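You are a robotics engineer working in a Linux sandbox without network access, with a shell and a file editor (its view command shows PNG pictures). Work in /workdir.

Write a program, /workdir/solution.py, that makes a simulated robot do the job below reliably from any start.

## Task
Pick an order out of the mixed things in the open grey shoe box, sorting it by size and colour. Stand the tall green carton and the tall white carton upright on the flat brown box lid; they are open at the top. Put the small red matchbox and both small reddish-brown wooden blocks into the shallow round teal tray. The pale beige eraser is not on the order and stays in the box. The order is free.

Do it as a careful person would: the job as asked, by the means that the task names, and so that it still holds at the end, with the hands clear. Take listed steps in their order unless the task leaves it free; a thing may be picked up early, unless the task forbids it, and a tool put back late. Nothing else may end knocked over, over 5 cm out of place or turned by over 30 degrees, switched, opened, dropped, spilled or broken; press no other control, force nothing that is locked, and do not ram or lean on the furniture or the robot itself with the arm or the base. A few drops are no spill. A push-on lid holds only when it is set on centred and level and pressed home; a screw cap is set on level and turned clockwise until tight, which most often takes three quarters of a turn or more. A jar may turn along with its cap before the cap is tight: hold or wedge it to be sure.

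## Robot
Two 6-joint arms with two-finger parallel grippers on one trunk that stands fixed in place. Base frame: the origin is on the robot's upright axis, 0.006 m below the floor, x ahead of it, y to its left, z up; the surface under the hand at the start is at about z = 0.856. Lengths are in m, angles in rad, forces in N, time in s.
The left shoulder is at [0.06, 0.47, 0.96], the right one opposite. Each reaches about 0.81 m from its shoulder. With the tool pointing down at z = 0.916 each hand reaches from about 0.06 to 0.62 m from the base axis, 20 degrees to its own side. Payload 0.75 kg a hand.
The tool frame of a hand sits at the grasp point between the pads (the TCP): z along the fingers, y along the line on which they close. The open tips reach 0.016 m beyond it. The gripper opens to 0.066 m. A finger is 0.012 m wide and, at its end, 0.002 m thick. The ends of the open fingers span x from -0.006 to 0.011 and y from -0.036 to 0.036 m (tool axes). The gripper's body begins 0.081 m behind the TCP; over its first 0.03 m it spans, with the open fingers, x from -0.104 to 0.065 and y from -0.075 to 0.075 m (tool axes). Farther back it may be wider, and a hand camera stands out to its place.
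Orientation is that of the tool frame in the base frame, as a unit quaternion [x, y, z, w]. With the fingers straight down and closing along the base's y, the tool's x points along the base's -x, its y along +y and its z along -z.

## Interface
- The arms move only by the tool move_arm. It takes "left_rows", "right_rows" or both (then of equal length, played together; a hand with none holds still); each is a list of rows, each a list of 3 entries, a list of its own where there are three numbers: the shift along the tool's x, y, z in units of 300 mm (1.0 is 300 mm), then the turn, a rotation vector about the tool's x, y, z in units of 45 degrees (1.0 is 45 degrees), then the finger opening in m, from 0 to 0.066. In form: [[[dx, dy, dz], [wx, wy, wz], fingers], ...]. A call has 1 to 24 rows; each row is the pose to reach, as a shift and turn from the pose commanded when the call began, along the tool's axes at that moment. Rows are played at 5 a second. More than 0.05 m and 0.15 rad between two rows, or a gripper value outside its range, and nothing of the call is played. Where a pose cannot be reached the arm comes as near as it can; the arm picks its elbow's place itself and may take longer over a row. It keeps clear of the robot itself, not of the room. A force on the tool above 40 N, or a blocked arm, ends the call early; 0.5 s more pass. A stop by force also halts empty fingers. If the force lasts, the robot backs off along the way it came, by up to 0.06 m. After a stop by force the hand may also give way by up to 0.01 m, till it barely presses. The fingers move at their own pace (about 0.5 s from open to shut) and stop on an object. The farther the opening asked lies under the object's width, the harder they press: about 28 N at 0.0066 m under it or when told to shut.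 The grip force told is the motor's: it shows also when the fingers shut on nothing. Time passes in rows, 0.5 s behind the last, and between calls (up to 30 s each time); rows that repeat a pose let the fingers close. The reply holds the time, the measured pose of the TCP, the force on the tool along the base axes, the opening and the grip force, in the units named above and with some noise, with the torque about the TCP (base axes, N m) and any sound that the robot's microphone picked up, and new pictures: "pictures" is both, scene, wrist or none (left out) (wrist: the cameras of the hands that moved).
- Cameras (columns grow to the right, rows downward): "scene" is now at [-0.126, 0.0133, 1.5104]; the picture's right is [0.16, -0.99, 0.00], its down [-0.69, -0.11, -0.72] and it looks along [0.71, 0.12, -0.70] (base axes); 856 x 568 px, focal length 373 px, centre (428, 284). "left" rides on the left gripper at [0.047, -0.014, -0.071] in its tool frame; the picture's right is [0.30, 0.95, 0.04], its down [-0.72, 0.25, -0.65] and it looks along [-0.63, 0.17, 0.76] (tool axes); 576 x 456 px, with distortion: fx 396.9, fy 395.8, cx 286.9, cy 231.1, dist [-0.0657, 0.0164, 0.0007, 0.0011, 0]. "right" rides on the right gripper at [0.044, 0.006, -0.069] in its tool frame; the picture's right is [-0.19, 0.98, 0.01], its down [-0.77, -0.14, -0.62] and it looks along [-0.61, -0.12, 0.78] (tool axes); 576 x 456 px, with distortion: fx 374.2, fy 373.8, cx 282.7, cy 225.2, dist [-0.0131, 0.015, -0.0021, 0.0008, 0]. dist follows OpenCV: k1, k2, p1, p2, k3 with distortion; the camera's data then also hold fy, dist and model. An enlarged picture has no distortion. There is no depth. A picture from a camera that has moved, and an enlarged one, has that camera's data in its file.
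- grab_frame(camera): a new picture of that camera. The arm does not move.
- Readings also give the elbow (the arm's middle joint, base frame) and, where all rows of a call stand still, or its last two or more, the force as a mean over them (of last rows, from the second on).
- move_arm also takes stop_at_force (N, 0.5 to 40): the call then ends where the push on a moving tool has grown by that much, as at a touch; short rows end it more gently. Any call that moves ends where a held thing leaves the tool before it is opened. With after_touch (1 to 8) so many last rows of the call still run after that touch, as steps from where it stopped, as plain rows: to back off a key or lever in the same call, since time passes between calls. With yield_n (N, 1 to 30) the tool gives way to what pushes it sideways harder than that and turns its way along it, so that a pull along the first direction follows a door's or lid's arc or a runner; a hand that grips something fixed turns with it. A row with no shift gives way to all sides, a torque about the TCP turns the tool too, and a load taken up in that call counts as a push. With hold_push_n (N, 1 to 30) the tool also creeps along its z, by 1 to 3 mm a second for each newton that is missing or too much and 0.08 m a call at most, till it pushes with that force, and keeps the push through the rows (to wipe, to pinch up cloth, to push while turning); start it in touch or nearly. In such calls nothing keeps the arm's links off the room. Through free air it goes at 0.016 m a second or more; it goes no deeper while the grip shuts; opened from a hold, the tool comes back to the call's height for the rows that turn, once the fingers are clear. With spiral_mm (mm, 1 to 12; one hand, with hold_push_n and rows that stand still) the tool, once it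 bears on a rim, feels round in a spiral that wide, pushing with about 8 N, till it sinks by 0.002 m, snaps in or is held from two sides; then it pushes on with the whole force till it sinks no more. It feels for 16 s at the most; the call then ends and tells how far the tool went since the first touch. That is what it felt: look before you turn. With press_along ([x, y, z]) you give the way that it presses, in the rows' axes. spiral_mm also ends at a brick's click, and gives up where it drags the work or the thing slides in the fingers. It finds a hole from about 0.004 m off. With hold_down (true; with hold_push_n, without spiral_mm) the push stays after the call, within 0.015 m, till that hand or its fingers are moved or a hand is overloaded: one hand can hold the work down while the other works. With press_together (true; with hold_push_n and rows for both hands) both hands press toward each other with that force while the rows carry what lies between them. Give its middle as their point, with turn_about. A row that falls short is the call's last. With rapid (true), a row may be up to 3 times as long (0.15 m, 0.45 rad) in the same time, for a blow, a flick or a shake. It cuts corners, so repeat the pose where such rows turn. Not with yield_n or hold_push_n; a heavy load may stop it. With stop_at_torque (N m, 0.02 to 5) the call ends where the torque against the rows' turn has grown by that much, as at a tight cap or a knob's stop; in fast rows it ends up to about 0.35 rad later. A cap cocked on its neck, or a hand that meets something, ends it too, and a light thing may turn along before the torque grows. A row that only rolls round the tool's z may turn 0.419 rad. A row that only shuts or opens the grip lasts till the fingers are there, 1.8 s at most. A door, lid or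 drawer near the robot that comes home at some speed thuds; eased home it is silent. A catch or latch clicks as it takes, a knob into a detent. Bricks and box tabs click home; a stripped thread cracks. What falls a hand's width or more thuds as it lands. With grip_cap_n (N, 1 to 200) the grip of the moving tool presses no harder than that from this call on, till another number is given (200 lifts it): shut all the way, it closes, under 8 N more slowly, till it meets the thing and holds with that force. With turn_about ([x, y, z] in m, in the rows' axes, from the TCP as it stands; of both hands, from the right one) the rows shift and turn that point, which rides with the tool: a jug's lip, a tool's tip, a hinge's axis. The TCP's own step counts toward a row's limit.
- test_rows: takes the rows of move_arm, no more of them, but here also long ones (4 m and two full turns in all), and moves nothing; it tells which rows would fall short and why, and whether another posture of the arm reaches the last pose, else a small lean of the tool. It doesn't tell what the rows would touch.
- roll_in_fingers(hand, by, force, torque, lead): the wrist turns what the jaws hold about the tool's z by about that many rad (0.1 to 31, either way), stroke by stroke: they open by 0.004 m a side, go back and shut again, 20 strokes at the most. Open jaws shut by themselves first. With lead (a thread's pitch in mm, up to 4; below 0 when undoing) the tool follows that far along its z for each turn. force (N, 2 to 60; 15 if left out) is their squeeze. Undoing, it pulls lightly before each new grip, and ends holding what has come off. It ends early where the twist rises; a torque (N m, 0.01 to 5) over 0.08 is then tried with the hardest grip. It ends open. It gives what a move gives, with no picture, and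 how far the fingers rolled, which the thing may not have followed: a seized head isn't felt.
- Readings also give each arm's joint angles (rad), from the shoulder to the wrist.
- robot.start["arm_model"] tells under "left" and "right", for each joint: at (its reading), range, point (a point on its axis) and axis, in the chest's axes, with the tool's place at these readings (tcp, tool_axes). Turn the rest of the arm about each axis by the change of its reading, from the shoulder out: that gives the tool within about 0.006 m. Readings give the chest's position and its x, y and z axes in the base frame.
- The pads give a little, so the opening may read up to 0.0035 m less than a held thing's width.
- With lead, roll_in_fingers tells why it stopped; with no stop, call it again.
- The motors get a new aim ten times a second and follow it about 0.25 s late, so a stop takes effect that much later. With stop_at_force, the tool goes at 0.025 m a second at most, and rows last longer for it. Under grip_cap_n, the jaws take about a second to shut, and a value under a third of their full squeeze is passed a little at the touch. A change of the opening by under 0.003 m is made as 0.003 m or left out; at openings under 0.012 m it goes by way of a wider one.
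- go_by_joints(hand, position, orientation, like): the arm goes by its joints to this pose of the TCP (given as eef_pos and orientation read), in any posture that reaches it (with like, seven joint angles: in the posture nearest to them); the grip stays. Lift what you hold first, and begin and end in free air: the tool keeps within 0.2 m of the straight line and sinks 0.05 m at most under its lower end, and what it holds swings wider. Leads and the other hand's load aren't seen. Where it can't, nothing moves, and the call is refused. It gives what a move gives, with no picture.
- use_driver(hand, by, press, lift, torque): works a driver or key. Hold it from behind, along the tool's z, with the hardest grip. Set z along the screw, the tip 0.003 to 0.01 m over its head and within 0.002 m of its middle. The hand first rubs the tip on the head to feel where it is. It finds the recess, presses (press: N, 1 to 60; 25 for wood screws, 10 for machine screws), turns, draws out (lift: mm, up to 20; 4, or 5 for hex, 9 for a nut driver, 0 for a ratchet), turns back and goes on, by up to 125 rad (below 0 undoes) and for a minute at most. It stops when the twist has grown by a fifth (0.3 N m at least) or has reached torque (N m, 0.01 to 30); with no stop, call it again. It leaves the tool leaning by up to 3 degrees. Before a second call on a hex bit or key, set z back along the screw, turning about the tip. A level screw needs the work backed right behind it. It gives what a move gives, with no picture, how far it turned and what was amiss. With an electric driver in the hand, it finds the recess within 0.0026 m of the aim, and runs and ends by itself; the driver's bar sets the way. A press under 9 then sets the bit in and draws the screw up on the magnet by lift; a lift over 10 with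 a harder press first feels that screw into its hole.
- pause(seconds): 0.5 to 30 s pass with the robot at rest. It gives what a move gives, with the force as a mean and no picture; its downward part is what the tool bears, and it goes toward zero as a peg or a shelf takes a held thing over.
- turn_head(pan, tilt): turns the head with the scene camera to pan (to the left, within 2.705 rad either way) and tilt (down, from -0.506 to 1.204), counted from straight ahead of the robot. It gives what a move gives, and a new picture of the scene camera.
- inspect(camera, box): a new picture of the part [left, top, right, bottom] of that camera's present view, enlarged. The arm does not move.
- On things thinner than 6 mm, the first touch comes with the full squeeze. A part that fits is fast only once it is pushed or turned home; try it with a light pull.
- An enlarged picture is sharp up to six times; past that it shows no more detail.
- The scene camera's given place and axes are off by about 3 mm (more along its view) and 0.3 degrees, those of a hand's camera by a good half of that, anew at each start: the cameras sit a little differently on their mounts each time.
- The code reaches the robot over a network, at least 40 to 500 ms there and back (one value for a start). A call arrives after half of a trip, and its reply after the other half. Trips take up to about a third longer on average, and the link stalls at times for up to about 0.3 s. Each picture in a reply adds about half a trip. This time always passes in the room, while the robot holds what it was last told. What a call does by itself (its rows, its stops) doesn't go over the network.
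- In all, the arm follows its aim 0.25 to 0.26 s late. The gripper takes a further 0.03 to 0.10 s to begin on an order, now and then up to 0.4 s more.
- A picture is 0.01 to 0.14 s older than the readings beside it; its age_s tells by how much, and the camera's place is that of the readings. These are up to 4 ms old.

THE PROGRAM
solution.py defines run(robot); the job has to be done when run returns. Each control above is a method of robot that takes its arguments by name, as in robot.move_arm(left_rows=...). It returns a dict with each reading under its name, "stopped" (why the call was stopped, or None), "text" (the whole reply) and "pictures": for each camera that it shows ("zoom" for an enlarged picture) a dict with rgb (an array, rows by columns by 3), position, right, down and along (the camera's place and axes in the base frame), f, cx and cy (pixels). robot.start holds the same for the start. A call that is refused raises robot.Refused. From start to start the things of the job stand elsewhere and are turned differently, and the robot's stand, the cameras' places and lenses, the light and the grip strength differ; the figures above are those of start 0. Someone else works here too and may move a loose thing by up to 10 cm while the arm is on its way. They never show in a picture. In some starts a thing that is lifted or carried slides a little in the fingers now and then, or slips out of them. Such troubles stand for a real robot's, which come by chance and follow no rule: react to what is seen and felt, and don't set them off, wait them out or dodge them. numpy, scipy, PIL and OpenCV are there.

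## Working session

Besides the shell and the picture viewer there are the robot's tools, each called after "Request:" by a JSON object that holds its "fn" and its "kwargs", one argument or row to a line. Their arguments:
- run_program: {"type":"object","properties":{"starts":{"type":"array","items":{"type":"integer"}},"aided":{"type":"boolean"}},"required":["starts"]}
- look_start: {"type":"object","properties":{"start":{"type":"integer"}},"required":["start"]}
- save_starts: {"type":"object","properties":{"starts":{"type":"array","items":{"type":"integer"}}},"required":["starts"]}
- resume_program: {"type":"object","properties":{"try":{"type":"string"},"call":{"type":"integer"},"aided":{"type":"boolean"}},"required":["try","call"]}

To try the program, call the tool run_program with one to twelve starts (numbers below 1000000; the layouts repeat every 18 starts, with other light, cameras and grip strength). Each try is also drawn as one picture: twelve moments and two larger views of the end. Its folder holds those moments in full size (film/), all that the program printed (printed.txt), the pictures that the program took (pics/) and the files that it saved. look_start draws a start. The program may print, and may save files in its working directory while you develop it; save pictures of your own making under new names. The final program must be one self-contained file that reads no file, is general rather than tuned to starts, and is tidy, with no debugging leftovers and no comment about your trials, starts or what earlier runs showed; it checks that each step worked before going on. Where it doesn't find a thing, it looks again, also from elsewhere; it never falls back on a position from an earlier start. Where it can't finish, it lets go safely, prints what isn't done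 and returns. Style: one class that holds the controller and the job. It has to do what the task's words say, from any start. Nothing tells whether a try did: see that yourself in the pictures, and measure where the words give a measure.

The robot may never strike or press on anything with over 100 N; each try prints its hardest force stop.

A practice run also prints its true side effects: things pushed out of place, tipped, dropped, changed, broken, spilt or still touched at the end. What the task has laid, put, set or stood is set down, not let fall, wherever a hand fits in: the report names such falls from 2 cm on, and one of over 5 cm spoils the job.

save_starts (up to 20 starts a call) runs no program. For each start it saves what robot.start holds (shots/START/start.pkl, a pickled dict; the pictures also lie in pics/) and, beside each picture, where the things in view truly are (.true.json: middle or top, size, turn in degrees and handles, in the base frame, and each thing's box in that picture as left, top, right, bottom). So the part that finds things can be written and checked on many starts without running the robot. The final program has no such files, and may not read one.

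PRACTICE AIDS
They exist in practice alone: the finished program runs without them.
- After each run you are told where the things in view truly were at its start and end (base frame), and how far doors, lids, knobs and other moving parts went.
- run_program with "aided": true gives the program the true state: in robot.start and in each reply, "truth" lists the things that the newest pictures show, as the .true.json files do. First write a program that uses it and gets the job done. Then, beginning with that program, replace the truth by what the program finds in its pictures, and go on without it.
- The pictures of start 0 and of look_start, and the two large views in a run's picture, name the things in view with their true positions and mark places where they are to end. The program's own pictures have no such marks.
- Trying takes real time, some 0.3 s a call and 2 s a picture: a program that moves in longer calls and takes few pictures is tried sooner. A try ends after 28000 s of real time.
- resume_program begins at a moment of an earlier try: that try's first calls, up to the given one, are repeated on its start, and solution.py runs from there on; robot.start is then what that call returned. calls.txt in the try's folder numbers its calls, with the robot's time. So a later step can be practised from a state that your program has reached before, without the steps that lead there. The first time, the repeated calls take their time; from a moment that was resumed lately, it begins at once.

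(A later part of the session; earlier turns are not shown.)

View /workdir/runs/014_start71/film.png

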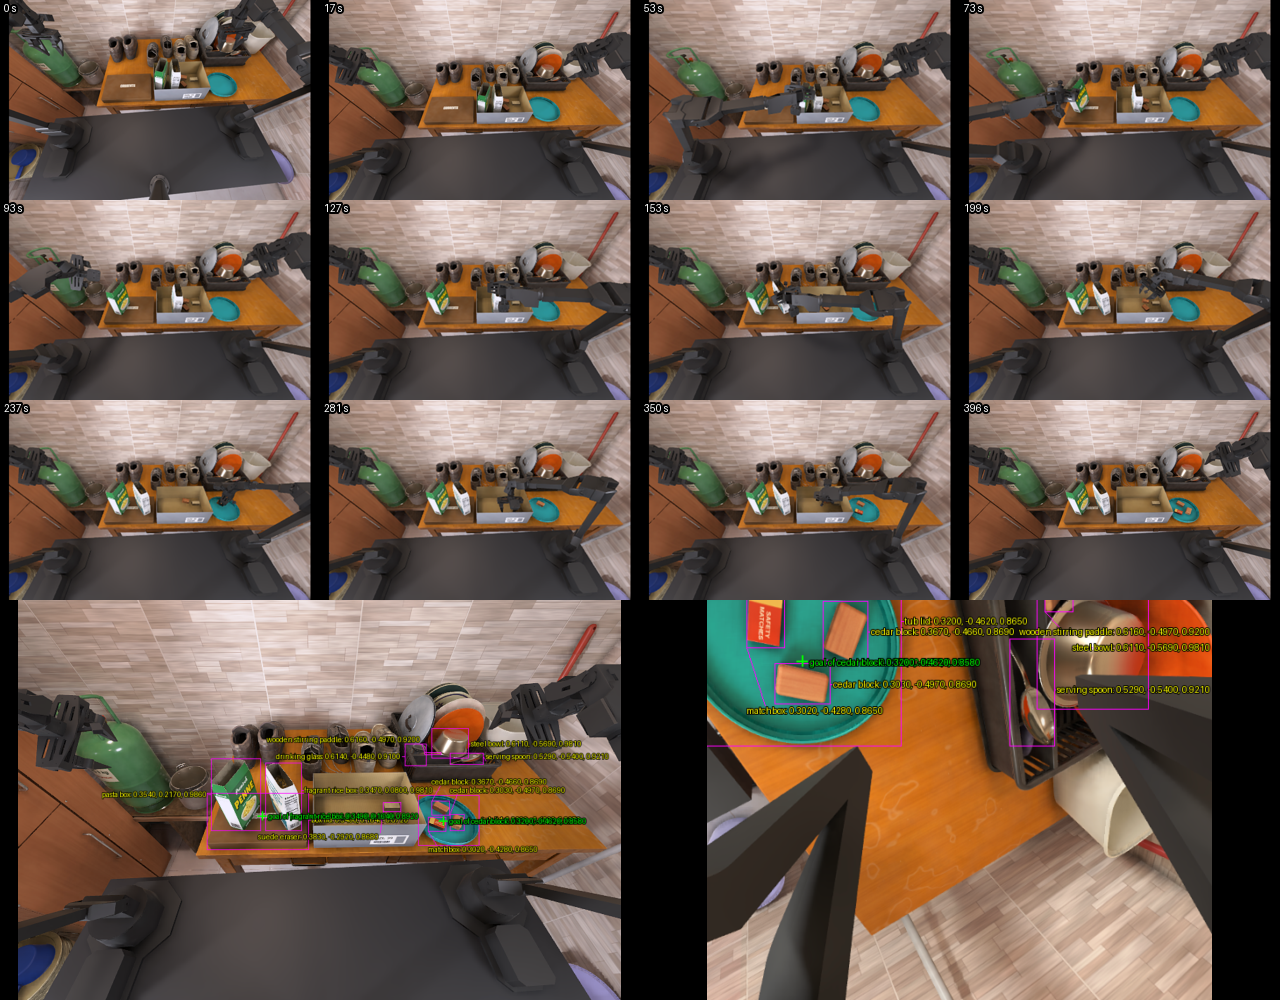

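```bash
cd /workdir && wc -l src/*.py && cat src/f_job.py
```

```text
   88 src/a_geom.py
  164 src/b_things.py
  161 src/c_vision.py
  199 src/d_find.py
  316 src/e_plan.py
  555 src/f_job.py
 1483 total
# ---------------------------------------------------------------- the controller and the job

# How far each joint gives for each metre of the tool's lever, and how much more under a carton.
SAG, CARTON_SAG = np.array([[0, 0.0435, 0.017, 0.035, 0.025, 0], [0, 0.029, 0.011, 0.054, 0.036, 0]])
# How far friction holds each joint back; in the shoulder it grows with the load.
FRICTION = np.array([0.0023, 0, 0.007, 0.0013, 0.003, 0.0033])
# The doubt in each joint's zero, and in the place of an arm against the scene camera.
ARM_DOUBT = np.array([0.018, 0.018, 0.018, 0.04, 0.04, 0.05, 0.004, 0.004, 0.004])
PARKING_HEIGHT = 1.18
CARTON_GRIP, SMALL_GRIP = 24, 12
MOST_SETBACKS = 5


def droop(hand, joints, drag, laden):
    """How far the joints come to rest from their command; `drag` tells which way each was last turned."""
    levers, friction = -error_slopes(hand, joints)[2, :6], FRICTION.copy()
    friction[1] = levers[1] * (0.05 if laden else 0.035)
    return levers * (SAG + laden * CARTON_SAG) - drag * friction


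def paced(hand, joints, pace):
    """A path of joint angles as batches of rows, each of which starts and ends gently."""
    positions, axes = forward(hand, joints)
    steps = np.max([norm(np.diff(positions, axis=0)), 0.2 * abs(np.diff(joints, axis=0)).max(1),
                    0.3 * norm(spin_vector(axes[1:] @ np.swapaxes(axes[:-1], 1, 2)))], axis=0)
    marks = np.r_[0, np.cumsum(steps / pace + 1e-6)]
    count = int(np.ceil(marks[-1] / 19))
    rows = np.arange(int(np.ceil(marks[-1] / count)) + 3)
    speeds = np.minimum(np.minimum(rows, rows[::-1]) + 0.6, 3)
    return [np.array([np.interp(marks[-1] / count * (batch + np.cumsum(speeds) / speeds.sum()), marks, angles)
                      for angles in joints.T]).T for batch in range(count)]


class OrderPicker:
    """Drives the two arms and does the job. A step that fails raises RuntimeError and is tried anew."""

    def __init__(self, robot):
        self.robot, self.readings = robot, dict(robot.start)
        self.things, self.small, self.scene = {}, [], None
        self.arms = {hand: self.new_arm(hand) for hand in SIDE}
        self.last_held_at = None

    def new_arm(self, hand):
        position = np.array(self.readings[f"{hand}_eef_pos"])
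        axes = Rotation.from_quat(self.readings[f"{hand}_orientation"]).as_matrix()
        camera = make_view(self.readings["pictures"][hand])
        camera.eye, camera.axes = (camera.eye - position) @ axes, axes.T @ camera.axes
        mask_fingers(camera, OPEN)
        return Record(hand=hand, camera=camera, command=(position, axes), strength=LIFTING_LEVER,
                      opening=OPEN, laden=False, drag=np.zeros(6), trail=[], failed_grasps=[],
                      errors=np.zeros(9), covariance=np.diag(ARM_DOUBT ** 2), sightings=0)

    # ------------------------------------------------------------ readings

    def call(self, control, **arguments):
        try:
            reply = getattr(self.robot, control)(**arguments)
        except self.robot.Refused as refusal:
            raise RuntimeError(f"{control} was refused: {refusal}") from refusal
        self.readings.update(reply)
        return reply

    def joints(self, hand):
        return np.delete(self.readings[f"{hand}_joint angles"], 2)

    def pose(self, hand):
        """The pose of the tool, corrected by what the cameras have shown."""
        errors = self.arms[hand].errors
        position, axes = forward(hand, self.joints(hand) + errors[:6])
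        return position + errors[6:], axes

    def grip_width(self, hand):
        return self.readings[f"{hand}_grip_width"]

    def holding(self, hand):
        return self.arms[hand].opening == 0 and self.grip_width(hand) > 0.007

    def others(self, thing=None):
        return [other for other in [*self.things.values(), *self.small] if other is not thing]

    # ------------------------------------------------------------ moving

    def play(self, hand, positions, axes, **options):
        """Sends poses of the tool, as the motors count them, in one call; tells why it ended early."""
        arm = self.arms[hand]
        origin, frame = arm.command
        shifts, turns = (positions - origin) @ frame / 0.3, spin_vector(frame.T @ axes) / (np.pi / 4)
        rows = [[shift, twist, float(arm.opening)] for shift, twist in zip(shifts.tolist(), turns.tolist())]
        reply = self.call("move_arm", **{f"{hand}_rows": rows}, **options)
        stop = reply["stopped"] or ("out of reach" if "out of reach" in reply["text"] else None)
        arm.command = positions[-1], axes[-1]
        if stop:
            self.anchor(hand)
        return stop

    def anchor(self, hand):
        """Tells an arm to stay where it is, so that the pose from which its rows are counted is known."""
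        arm, joints = self.arms[hand], self.joints(hand)
        arm.drag = np.zeros(6)
        position, axes = arm.command = forward(hand, joints - droop(hand, joints, arm.drag, arm.laden))
        with contextlib.suppress(RuntimeError):
            self.call("go_by_joints", hand=hand, like=self.readings[f"{hand}_joint angles"],
                      position=position.tolist(), orientation=Rotation.from_matrix(axes).as_quat().tolist())

    def set_fingers(self, hand, opening, **options):
        arm = self.arms[hand]
        arm.opening = opening
        self.play(hand, *(np.array([part] * 2) for part in arm.command), **options)

    def drive(self, hand, path, pace, retries=3):
        """Takes the joints along a path, with commands that allow for sag and friction.

        On a stretched arm friction alone can read as a large force; it then goes on more slowly.
        """
        arm, aim = self.arms[hand], self.joints(hand)
        batches = paced(hand, np.r_[[aim], path], pace)
        for number, batch in enumerate(batches):
            commands = []
            for row in batch:
                arm.drag, aim = np.clip(arm.drag + np.clip((row - aim) / 0.004, -0.7, 0.7), -1, 1), row
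                commands.append(row - droop(hand, row, arm.drag, arm.laden))
            stop = self.play(hand, *forward(hand, np.array(commands)))
            reached = norm(batch - self.joints(hand)).argmin()
            arm.trail += list(batch[:reached + 1])
            if stop and retries and "force" in stop and self.joints(hand)[2] < 1.2:
                rest = np.concatenate([batch[reached:], *batches[number + 1:]])
                return self.drive(hand, rest, max(pace / 2, 0.005), retries - 1)
            if stop:
                raise RuntimeError(f"the {hand} arm stopped: {stop}")

    def follow(self, hand, positions, axes, pace=0.033):
        """Takes the tool through true poses, and gives its offset from the last."""
        errors = self.arms[hand].errors
        self.drive(hand, np.atleast_2d(inverse(hand, positions - errors[6:], axes)) - errors[:6], pace)
        return self.pose(hand)[0] - np.atleast_2d(positions)[-1]

    def travel(self, hand, position, axes):
        """Takes an empty hand to a pose, over whatever is in the way."""
        cuboids = obstacles(self.others())
        for other in set(SIDE) - {hand}:
            tcp, frame = self.pose(other)
            cuboids.append((tcp - 0.11 * frame[:, 2], frame, np.array([0.1, 0.08, 0.13])))
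        self.follow(hand, *route(hand, self.pose(hand), (position, axes), self.arms[hand].opening, cuboids))

    def park(self, hand):
        """Takes a hand to its own side, out of the scene camera's way."""
        position = np.array([0.33, SHOULDER[hand][1], PARKING_HEIGHT])
        if norm(self.pose(hand)[0] - position) > 0.03:
            self.travel(hand, position, turn("YZ", -0.5, -1.5 * SIDE[hand]) @ DOWN)
            self.anchor(hand)

    def clear_hands(self):
        for hand in SIDE:
            self.park(hand)

    def wake(self, hand):
        """Parks a hand before anything is known of what lies below it."""
        self.anchor(hand)
        self.follow(hand, *rise(hand, *self.pose(hand), PARKING_HEIGHT))
        self.park(hand)

    # ------------------------------------------------------------ pictures

    def scene_view(self, points, border):
        """An enlarged scene picture around the points, with the arms masked."""
        points = (points[:, None] + grid((-border, border), (-border, border), [0])).reshape(-1, 3)
        pixels = project(self.scene, points)
        box = np.clip([pixels.min(0), pixels.max(0)], 0, self.scene.usable.shape[::-1]).astype(int)
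        view = make_view(self.call("inspect", camera="scene", box=box.ravel().tolist())["pictures"]["zoom"])
        for hand, arm in self.arms.items():
            position, axes = self.pose(hand)
            links = np.array([SHOULDER[hand], self.readings[f"{hand}_elbow"],
                              position - WRIST_TO_TCP * axes[:, 2], position - 0.12 * axes[:, 2]])
            parts = [(links[at:at + 2, None] + grid(*[(-0.026, 0.026)] * 3)).reshape(-1, 3) for at in range(3)]
            for part in parts + [carry(cloud, position, axes) for cloud in hand_points(hand, arm.opening)]:
                view.usable[silhouette(view, part)] = 0
        return view

    def hand_view(self, hand):
        """A picture from a hand, set right by the landmarks, which also tell the arm's errors."""
        arm = self.arms[hand]
        self.set_fingers(hand, arm.opening, pictures="wrist")
        view = changed(make_view(self.readings["pictures"][hand]), eye=arm.camera.eye, axes=arm.camera.axes)
        mask_fingers(view, self.grip_width(hand))
        position, axes = self.pose(hand)
        view.eye, view.axes = position + axes @ view.eye, axes @ view.axes
        slopes = error_slopes(hand, self.joints(hand) + arm.errors[:6])
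        covariance = arm.covariance + np.diag([0] * 6 + [0.002 ** 2] * 3) + np.diag(ARM_DOUBT / 12) ** 2
        if not arm.sightings:
            covariance = np.linalg.inv(np.linalg.inv(covariance) + slopes[:3].T @ slopes[:3] / 0.007 ** 2)
        wobble = 0.008 * np.r_[np.cross(np.eye(3), position - points_of(self.things["box"], UP / 2)).T, np.eye(3)]
        expected = slopes @ covariance @ slopes.T + wobble @ wobble.T
        aligned, step, rest, score = align(view, position, expected, [self.things[name] for name in HOLDERS],
                                           [self.things[name] for name in CARTONS])
        if score < 0.5:
            return view
        gain = covariance @ slopes.T @ np.linalg.inv(expected)
        arm.errors, arm.covariance = arm.errors + gain @ step, covariance - gain @ (expected - rest) @ gain.T
        arm.sightings += 1
        return aligned

    def look_down(self, hand, points, distance, earlier):
        """Looks at some points with a hand's camera, from another side than the earlier times."""
        earlier.append(outlook(self.arms[hand], points, distance, obstacles(self.others()), earlier))
        self.arms[hand].opening = OPEN
        self.travel(hand, *earlier[-1])
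        return self.hand_view(hand)

    def calibrate(self, hand):
        """Shows the box to a hand's camera from two sides, and gives those views."""
        arm, earlier, views = self.arms[hand], [], []
        rim = points_of(self.things["box"], grid(*[np.linspace(-0.55, 0.55, 5)] * 2, [1]))
        self.clear_hands()
        while len(views) < 2:
            if len(earlier) == 4:
                raise RuntimeError(f"the {hand} hand's camera does not make out the box")
            sightings = arm.sightings
            view = self.look_down(hand, rim, 0.31, earlier)
            if arm.sightings > sightings:
                views.append(view)
        return views

    # ------------------------------------------------------------ finding the things

    def nearest_hand(self, name):
        return min(SIDE, key=lambda hand: norm(SHOULDER[hand] - self.things[name].position))

    def places_on(self, name, thing):
        """The places where a thing can stand in the box, on the lid or in the tray."""
        holder = self.things[name]
        level = holder.size[2] if name == "lid" else FLOOR
        places = places_around(holder.position + level * UP, (0.2, 0.2), thing)
        return places[margin(holder, places) > 0.35 * thing.size.min()]

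    def places_on_table(self, thing, reach):
        """The free places of the table around the spot where something was last held."""
        places = places_around(np.r_[self.last_held_at[:2], self.things["box"].position[2]], reach, thing)
        return places[np.all([margin(self.things[name], places) < -0.005 for name in HOLDERS], axis=0)]

    def survey(self, pan, tilt):
        """Finds the box, the lid, the tray and the cartons with the scene camera."""
        self.scene = make_view(self.call("turn_head", pan=pan, tilt=tilt)["pictures"]["scene"])
        box = new_thing("box", [0.42, 0, 0.85])
        box = find(self.scene, box, places_around(box.position, (0.22, 0.5), box), [], doubt=(0.012, 0, 0))
        close = self.scene_view(corners(box) + 0.04 * UP, 0.07)
< truncated lines 266-282 >
... 0.04 * UP, 0.07)]
        views += self.calibrate(self.nearest_hand("lid"))
        for name in CARTONS * 2:
            self.things[name] = refine(views, self.things[name], self.others(self.things[name]), CARTON_DOUBT)

    def relocate(self, view, name):
        """Looks for a large thing anew if a picture does not show it in its place; tells whether it has moved."""
        thing = self.things[name]
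        others = [other for other in self.things.values() if other is not thing]
        thing.match = match_of(view, thing, others)
        if thing.match > WELL_SEEN:
            return False
        grounds = [places_around(thing.position, (0.14, 0.14), thing)]
        if name in CARTONS:
            grounds = [self.places_on("box", thing), self.places_on("lid", thing),
                       self.places_on_table(thing, (0.15, 0.15))]
        found = best_of(find(view, thing, places, others) for places in grounds)
        if found.match < max(SEEN, thing.match + 0.08):
            return False
        self.things[name] = found
        return displacement(found, thing) > 0.015

    def look_around(self, held=None):
        """Checks with the scene camera where the large things are; tells whether any has moved."""
        view = self.scene_view(np.concatenate([corners(thing) for thing in self.things.values()]), 0.1)
        return any([self.relocate(view, name) for name, thing in self.things.items() if thing is not held])

    def seek_carton(self, name):
        """Looks with the hands' cameras for a carton that the scene camera does not make out."""
        for holder in ("lid", "box"):
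            if self.things[name].match < SEEN:
                points = self.places_on(holder, self.things[name])[::7] + 0.12 * UP
                self.relocate(self.look_down(self.nearest_hand("lid"), points, 0.31, []), name)

    def scan(self, hand, places, expected):
        """The small things on some places, seen by a hand from as many sides as it takes to find those expected."""
        large, earlier, found, unseen = list(self.things.values()), [], [], places[::29] + 0.02 * UP
        while len(unseen) and len(earlier) < 3 and len(ordered(found)) < expected:
            view = self.look_down(hand, unseen, 0.29, earlier)
            found += find_small(view, places, large + found, SMALL, expected - len(ordered(found)))
            if len(found) == len(ordered(found)):
                found += find_small(view, places, large + found, ("eraser",), 1)
            missed = ~shows(view, unseen) | hidden(view.eye, unseen, solids(*large))
            unseen = unseen[missed] if missed.sum() > 5 else unseen
        return found

    def take_stock(self):
        """Finds the small things: in the tray, then in the box, and on the table if none is left there."""
        hand, block, large = self.nearest_hand("tray"), new_thing("block", UP), list(self.things.values())
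        in_tray = self.places_on("tray", block)
        self.small = find_small(self.scene_view(corners(self.things["tray"]), 0.06), in_tray, large)
        if len(self.small) == SMALL_COUNT:
            return
        if not self.arms[hand].sightings:
            self.calibrate(hand)
        self.small = self.small + self.scan(hand, self.places_on("box", block), SMALL_COUNT - len(self.small))
        if self.waiting_small():
            return
        self.small = max(self.small_in_tray(), ordered(self.scan(hand, in_tray, SMALL_COUNT)), key=len)
        if len(self.small) == SMALL_COUNT:
            return
        self.small = self.small + self.scan(hand, self.places_on_table(block, (0.14, 0.14)), 1)
        if not self.waiting_small():
            self.clear_hands()
            places = self.places_on_table(block, (0.18, 0.28))
            self.small += find_small(self.scene_view(places[::7], 0.03), places, large, SMALL, 1)

    # ------------------------------------------------------------ handling

    def plan_delivery(self, thing, grasps, others):
        box, lid, tray = (self.things[name] for name in HOLDERS)
        if thing.name in CARTONS:
            return plan_onto_lid(thing, grasps, box, lid, others)
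        return plan_into_tray(thing, grasps, box, tray, others)

    def plan_next(self, things, holder, relay_cost):
        """The best move for one of the things: to its holder, or within the box to where that is easier."""
        taker, choices = self.arms[self.nearest_hand(holder)], []
        for thing in things:
            others = self.others(thing)
            grasps = [grasp for arm in self.arms.values() for grasp in best_grasps(arm, thing, obstacles(others))]
            choices.append((thing, grasps, others))
        best = cheapest(self.plan_delivery(*choice) for choice in choices)
        for thing, grasps, others in choices if best.cost > relay_cost + 1 else []:
            for relay in plan_relays(thing, grasps, self.things["box"], others, taker.hand):
                if relay.cost + relay_cost + 0.5 < best.cost:
                    onward = best_grasps(taker, placed(relay), obstacles(others))
                    relay.cost += relay_cost + self.plan_delivery(placed(relay), onward, others).cost
                    best = cheapest([best, relay])
        if best.cost > TOO_COSTLY:
            raise RuntimeError(f"nothing is found that a hand can take to the {holder}")
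        return best

    def hover(self, thing, grasp):
        """Takes a hand over a thing, and sets the thing's pose by a last look from there."""
        positions, axes = way_in(thing, grasp)
        self.arms[grasp.hand].opening = grasp.opening
        self.travel(grasp.hand, positions[0], axes[0])
        seen = find_again(self.hand_view(grasp.hand), thing, self.others(thing))
        if seen.match < 0.55 or displacement(seen, thing) > 0.016:
            raise RuntimeError(f"the {thing.name} is not where it was")
        thing.position = seen.position
        thing.axes = turn("Z", yaw_of(thing) + np.arctan(np.tan(yaw_of(seen) - yaw_of(thing))))

    def reach_in(self, thing, grasp):
        """Lowers the open fingers around a thing in steps; if one lands on something, tries further aside."""
        hand, (positions, axes) = grasp.hand, way_in(thing, grasp)
        across, outward = axes[-1][:, 1], unit(positions[0] - positions[-1])
        step, aside, shifts = 1, 0.0, None
        while step < len(positions):
            moment = np.array(self.readings[f"{hand}_moment"])
            lag = self.follow(hand, positions[step] + aside * across, axes[step], 0.009) @ outward
            if lag < 0.009 and (step == len(positions) - 1 or self.readings[f"{hand}_contact_force"][2] < 18):
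                step += 1
                continue
            if shifts is None:
                side = np.copysign(1, np.cross(across, UP) @ (self.readings[f"{hand}_moment"] - moment))
                shifts = [side * shift for shift in (0.004, -0.004, 0.008, -0.008)]
            if not shifts:
                raise RuntimeError(f"the fingers do not get down around the {thing.name}")
            step, aside = max(step - 2, 0), shifts.pop(0)

    def take(self, thing, grasp):
        hand = grasp.hand
        self.hover(thing, grasp)
        try:
            self.reach_in(thing, grasp)
            self.set_fingers(hand, 0, grip_cap_n=CARTON_GRIP if thing.name in CARTONS else SMALL_GRIP)
            if not self.holding(hand) or abs(self.grip_width(hand) - grasp.width) > 0.01:
                raise RuntimeError(f"the fingers have missed the {thing.name}")
        except RuntimeError:
            self.let_go(thing, grasp)
            raise
        self.arms[hand].laden, self.arms[hand].trail = thing.name in CARTONS, [self.joints(hand)]

    def carry_along(self, plan, part, pace):
        hand = plan.grasp.hand
        positions, axes = carrying_path(plan.thing, plan.grasp, plan.place, plan.twist, plan.height)
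        lag = self.follow(hand, positions[part], axes[part], pace)
        if not self.holding(hand):
            raise RuntimeError(f"the {plan.thing.name} has slipped out of the fingers")
        if norm(lag[:2]) > 0.012 or lag[2] < -0.017:
            arm = self.arms[hand]
            if arm.laden and lever(hand, *self.pose(hand)) > arm.strength - 0.03:
                arm.strength -= 0.015
            raise RuntimeError(f"the {hand} arm lags behind with the {plan.thing.name}")

    def deliver(self, plan):
        """Carries a held thing to just above its place, planning anew if things have moved; gives the last plan."""
        thing, pace = plan.thing, 0.018 if plan.thing.name in CARTONS else 0.025
        for _ in range(4):
            plan = changed(plan, thing=changed(thing))
            self.carry_along(plan, slice(0, 2), 0.008)
            self.carry_along(plan, slice(2, WAY_UP.stop), pace)
            for part, lift in ((WAY_ACROSS, plan.height - plan.place[2]), (WAY_DOWN, 0.025)):
                self.carry_along(plan, part, pace)
                thing.position, thing.axes = plan.place + lift * UP, placed(plan).axes
                if self.look_around(thing):
                    break
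            else:
                return plan
            self.small = []
            plan = self.plan_delivery(thing, [plan.grasp], self.others(thing))
            if plan.cost > TOO_COSTLY:
                break
        raise RuntimeError(f"no place is found for the {thing.name}")

    def set_down(self, thing, grasp):
        """Lowers a held thing until the hand stops following; right where it is, if its place was not reached."""
        hand, (position, axes) = grasp.hand, grasp_pose(thing, grasp)
        if norm(self.pose(hand)[0] - position) > 0.06:
            position = self.pose(hand)[0] - 0.012 * UP
        for height in np.arange(0.012, self.things["box"].position[2] - position[2] - 0.01, -0.005):
            lag = self.follow(hand, position + height * UP, axes, 0.006)
            if lag[2] > (0.007 if thing.name in CARTONS else 0.005) or not self.holding(hand):
                return

    def let_go(self, thing, grasp):
        """Stops pressing, opens the fingers where they are, and draws them out the way they came in."""
        hand, arm = grasp.hand, self.arms[grasp.hand]
        arm.laden, arm.drag = False, np.zeros(6)
        try:
            position, axes = self.pose(hand)
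            self.follow(hand, position + (0.002 if thing.name in SMALL else 0) * UP, axes)
        finally:
            self.set_fingers(hand, min(OPEN, max(grasp.opening, self.grip_width(hand) + 0.006)))
        positions, axes = way_in(thing, grasp)
        self.follow(hand, positions[::-1] + self.pose(hand)[0] - positions[-1], axes[::-1], 0.015)

    def carry_out(self, plan):
        """Takes a thing and sets it down as planned; if that cannot be done, puts it back."""
        thing, grasp, arm = plan.thing, plan.grasp, self.arms[plan.grasp.hand]
        if not arm.sightings:
            self.calibrate(arm.hand)
        arm.failed_grasps.append(grasp_pose(thing, grasp))
        self.take(thing, grasp)
        rest = changed(thing)
        try:
            rest = placed(self.deliver(plan))
            arm.failed_grasps.pop()
        except RuntimeError:
            if self.holding(arm.hand):
                self.drive(arm.hand, arm.trail[::-1], 0.015)
            raise
        finally:
            self.last_held_at = self.pose(arm.hand)[0]
            thing.position, thing.axes = rest.position, rest.axes
            self.release(thing, grasp)

    def release(self, thing, grasp):
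        """Sets a thing down and lets go of it, if it is still in the fingers."""
        if self.holding(grasp.hand):
            try:
                self.set_down(thing, grasp)
            finally:
                self.let_go(thing, grasp)
        self.arms[grasp.hand].laden = False

    # ------------------------------------------------------------ the job

    def waiting_cartons(self):
        return [carton for carton in map(self.things.get, CARTONS)
                if carton.match < SEEN or margin(self.things["lid"], corners(carton)).min() < 0]

    def small_in_tray(self):
        return [thing for thing in ordered(self.small) if margin(self.things["tray"], thing.position) > 0]

    def waiting_small(self):
        return [thing for thing in ordered(self.small) if margin(self.things["tray"], thing.position) <= 0]

    def next_carton(self):
        """Makes one move with a carton; tells whether both were standing on the lid."""
        for name in CARTONS:
            self.seek_carton(name)
        waiting = self.waiting_cartons()
        if waiting:
            self.carry_out(self.plan_next([carton for carton in waiting if carton.match >= SEEN], "lid", 2))
        return not waiting

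    def next_small(self):
        """Makes one move with a small thing; tells whether all were lying in the tray."""
        self.take_stock()
        done = len(self.small_in_tray()) == SMALL_COUNT
        if not done:
            self.carry_out(self.plan_next(self.waiting_small(), "tray", 6))
        return done

    def prepare(self):
        """Parks the hands and finds the large things, with the head turned another way at each try."""
        for pan, tilt in ((-0.05, 0.85), (0.2, 0.75), (-0.3, 0.75), (0.0, 0.95)):
            try:
                for hand in SIDE:
                    self.wake(hand)
                self.survey(pan, tilt)
                self.measure_cartons()
                return True
            except RuntimeError as trouble:
                print("Setback:", trouble)
        return False

    def repeat(self, step):
        """Repeats a step until it finds its part of the job done, or has failed too often."""
        setbacks = 0
        for _ in range(3 * MOST_SETBACKS):
            for action in (step, self.step_back):
                try:
                    if action():
                        return
                except RuntimeError as trouble:
                    print("Setback:", trouble)
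                    setbacks += 1
            if setbacks >= MOST_SETBACKS:
                return

    def step_back(self):
        self.clear_hands()
        self.look_around()

    def work(self):
        """Does both parts of the job, checks both again, and says what is left."""
        if not self.prepare():
            print("Not done: nothing was moved, as the box, the lid and the tray were not made out.")
            return
        for step in (self.next_carton, self.next_small) * 2:
            self.repeat(step)
        self.repeat(lambda: self.clear_hands() or True)
        left = [f"the {carton.name} is not seen on the lid" for carton in self.waiting_cartons()]
        if len(self.small_in_tray()) < SMALL_COUNT:
            left.append(f"only {len(self.small_in_tray())} of the {SMALL_COUNT} small things are seen in the tray")
        print("Not done: " + "; ".join(left) + "." if left else "The order is complete.")


def run(robot):
    OrderPicker(robot).work()
```

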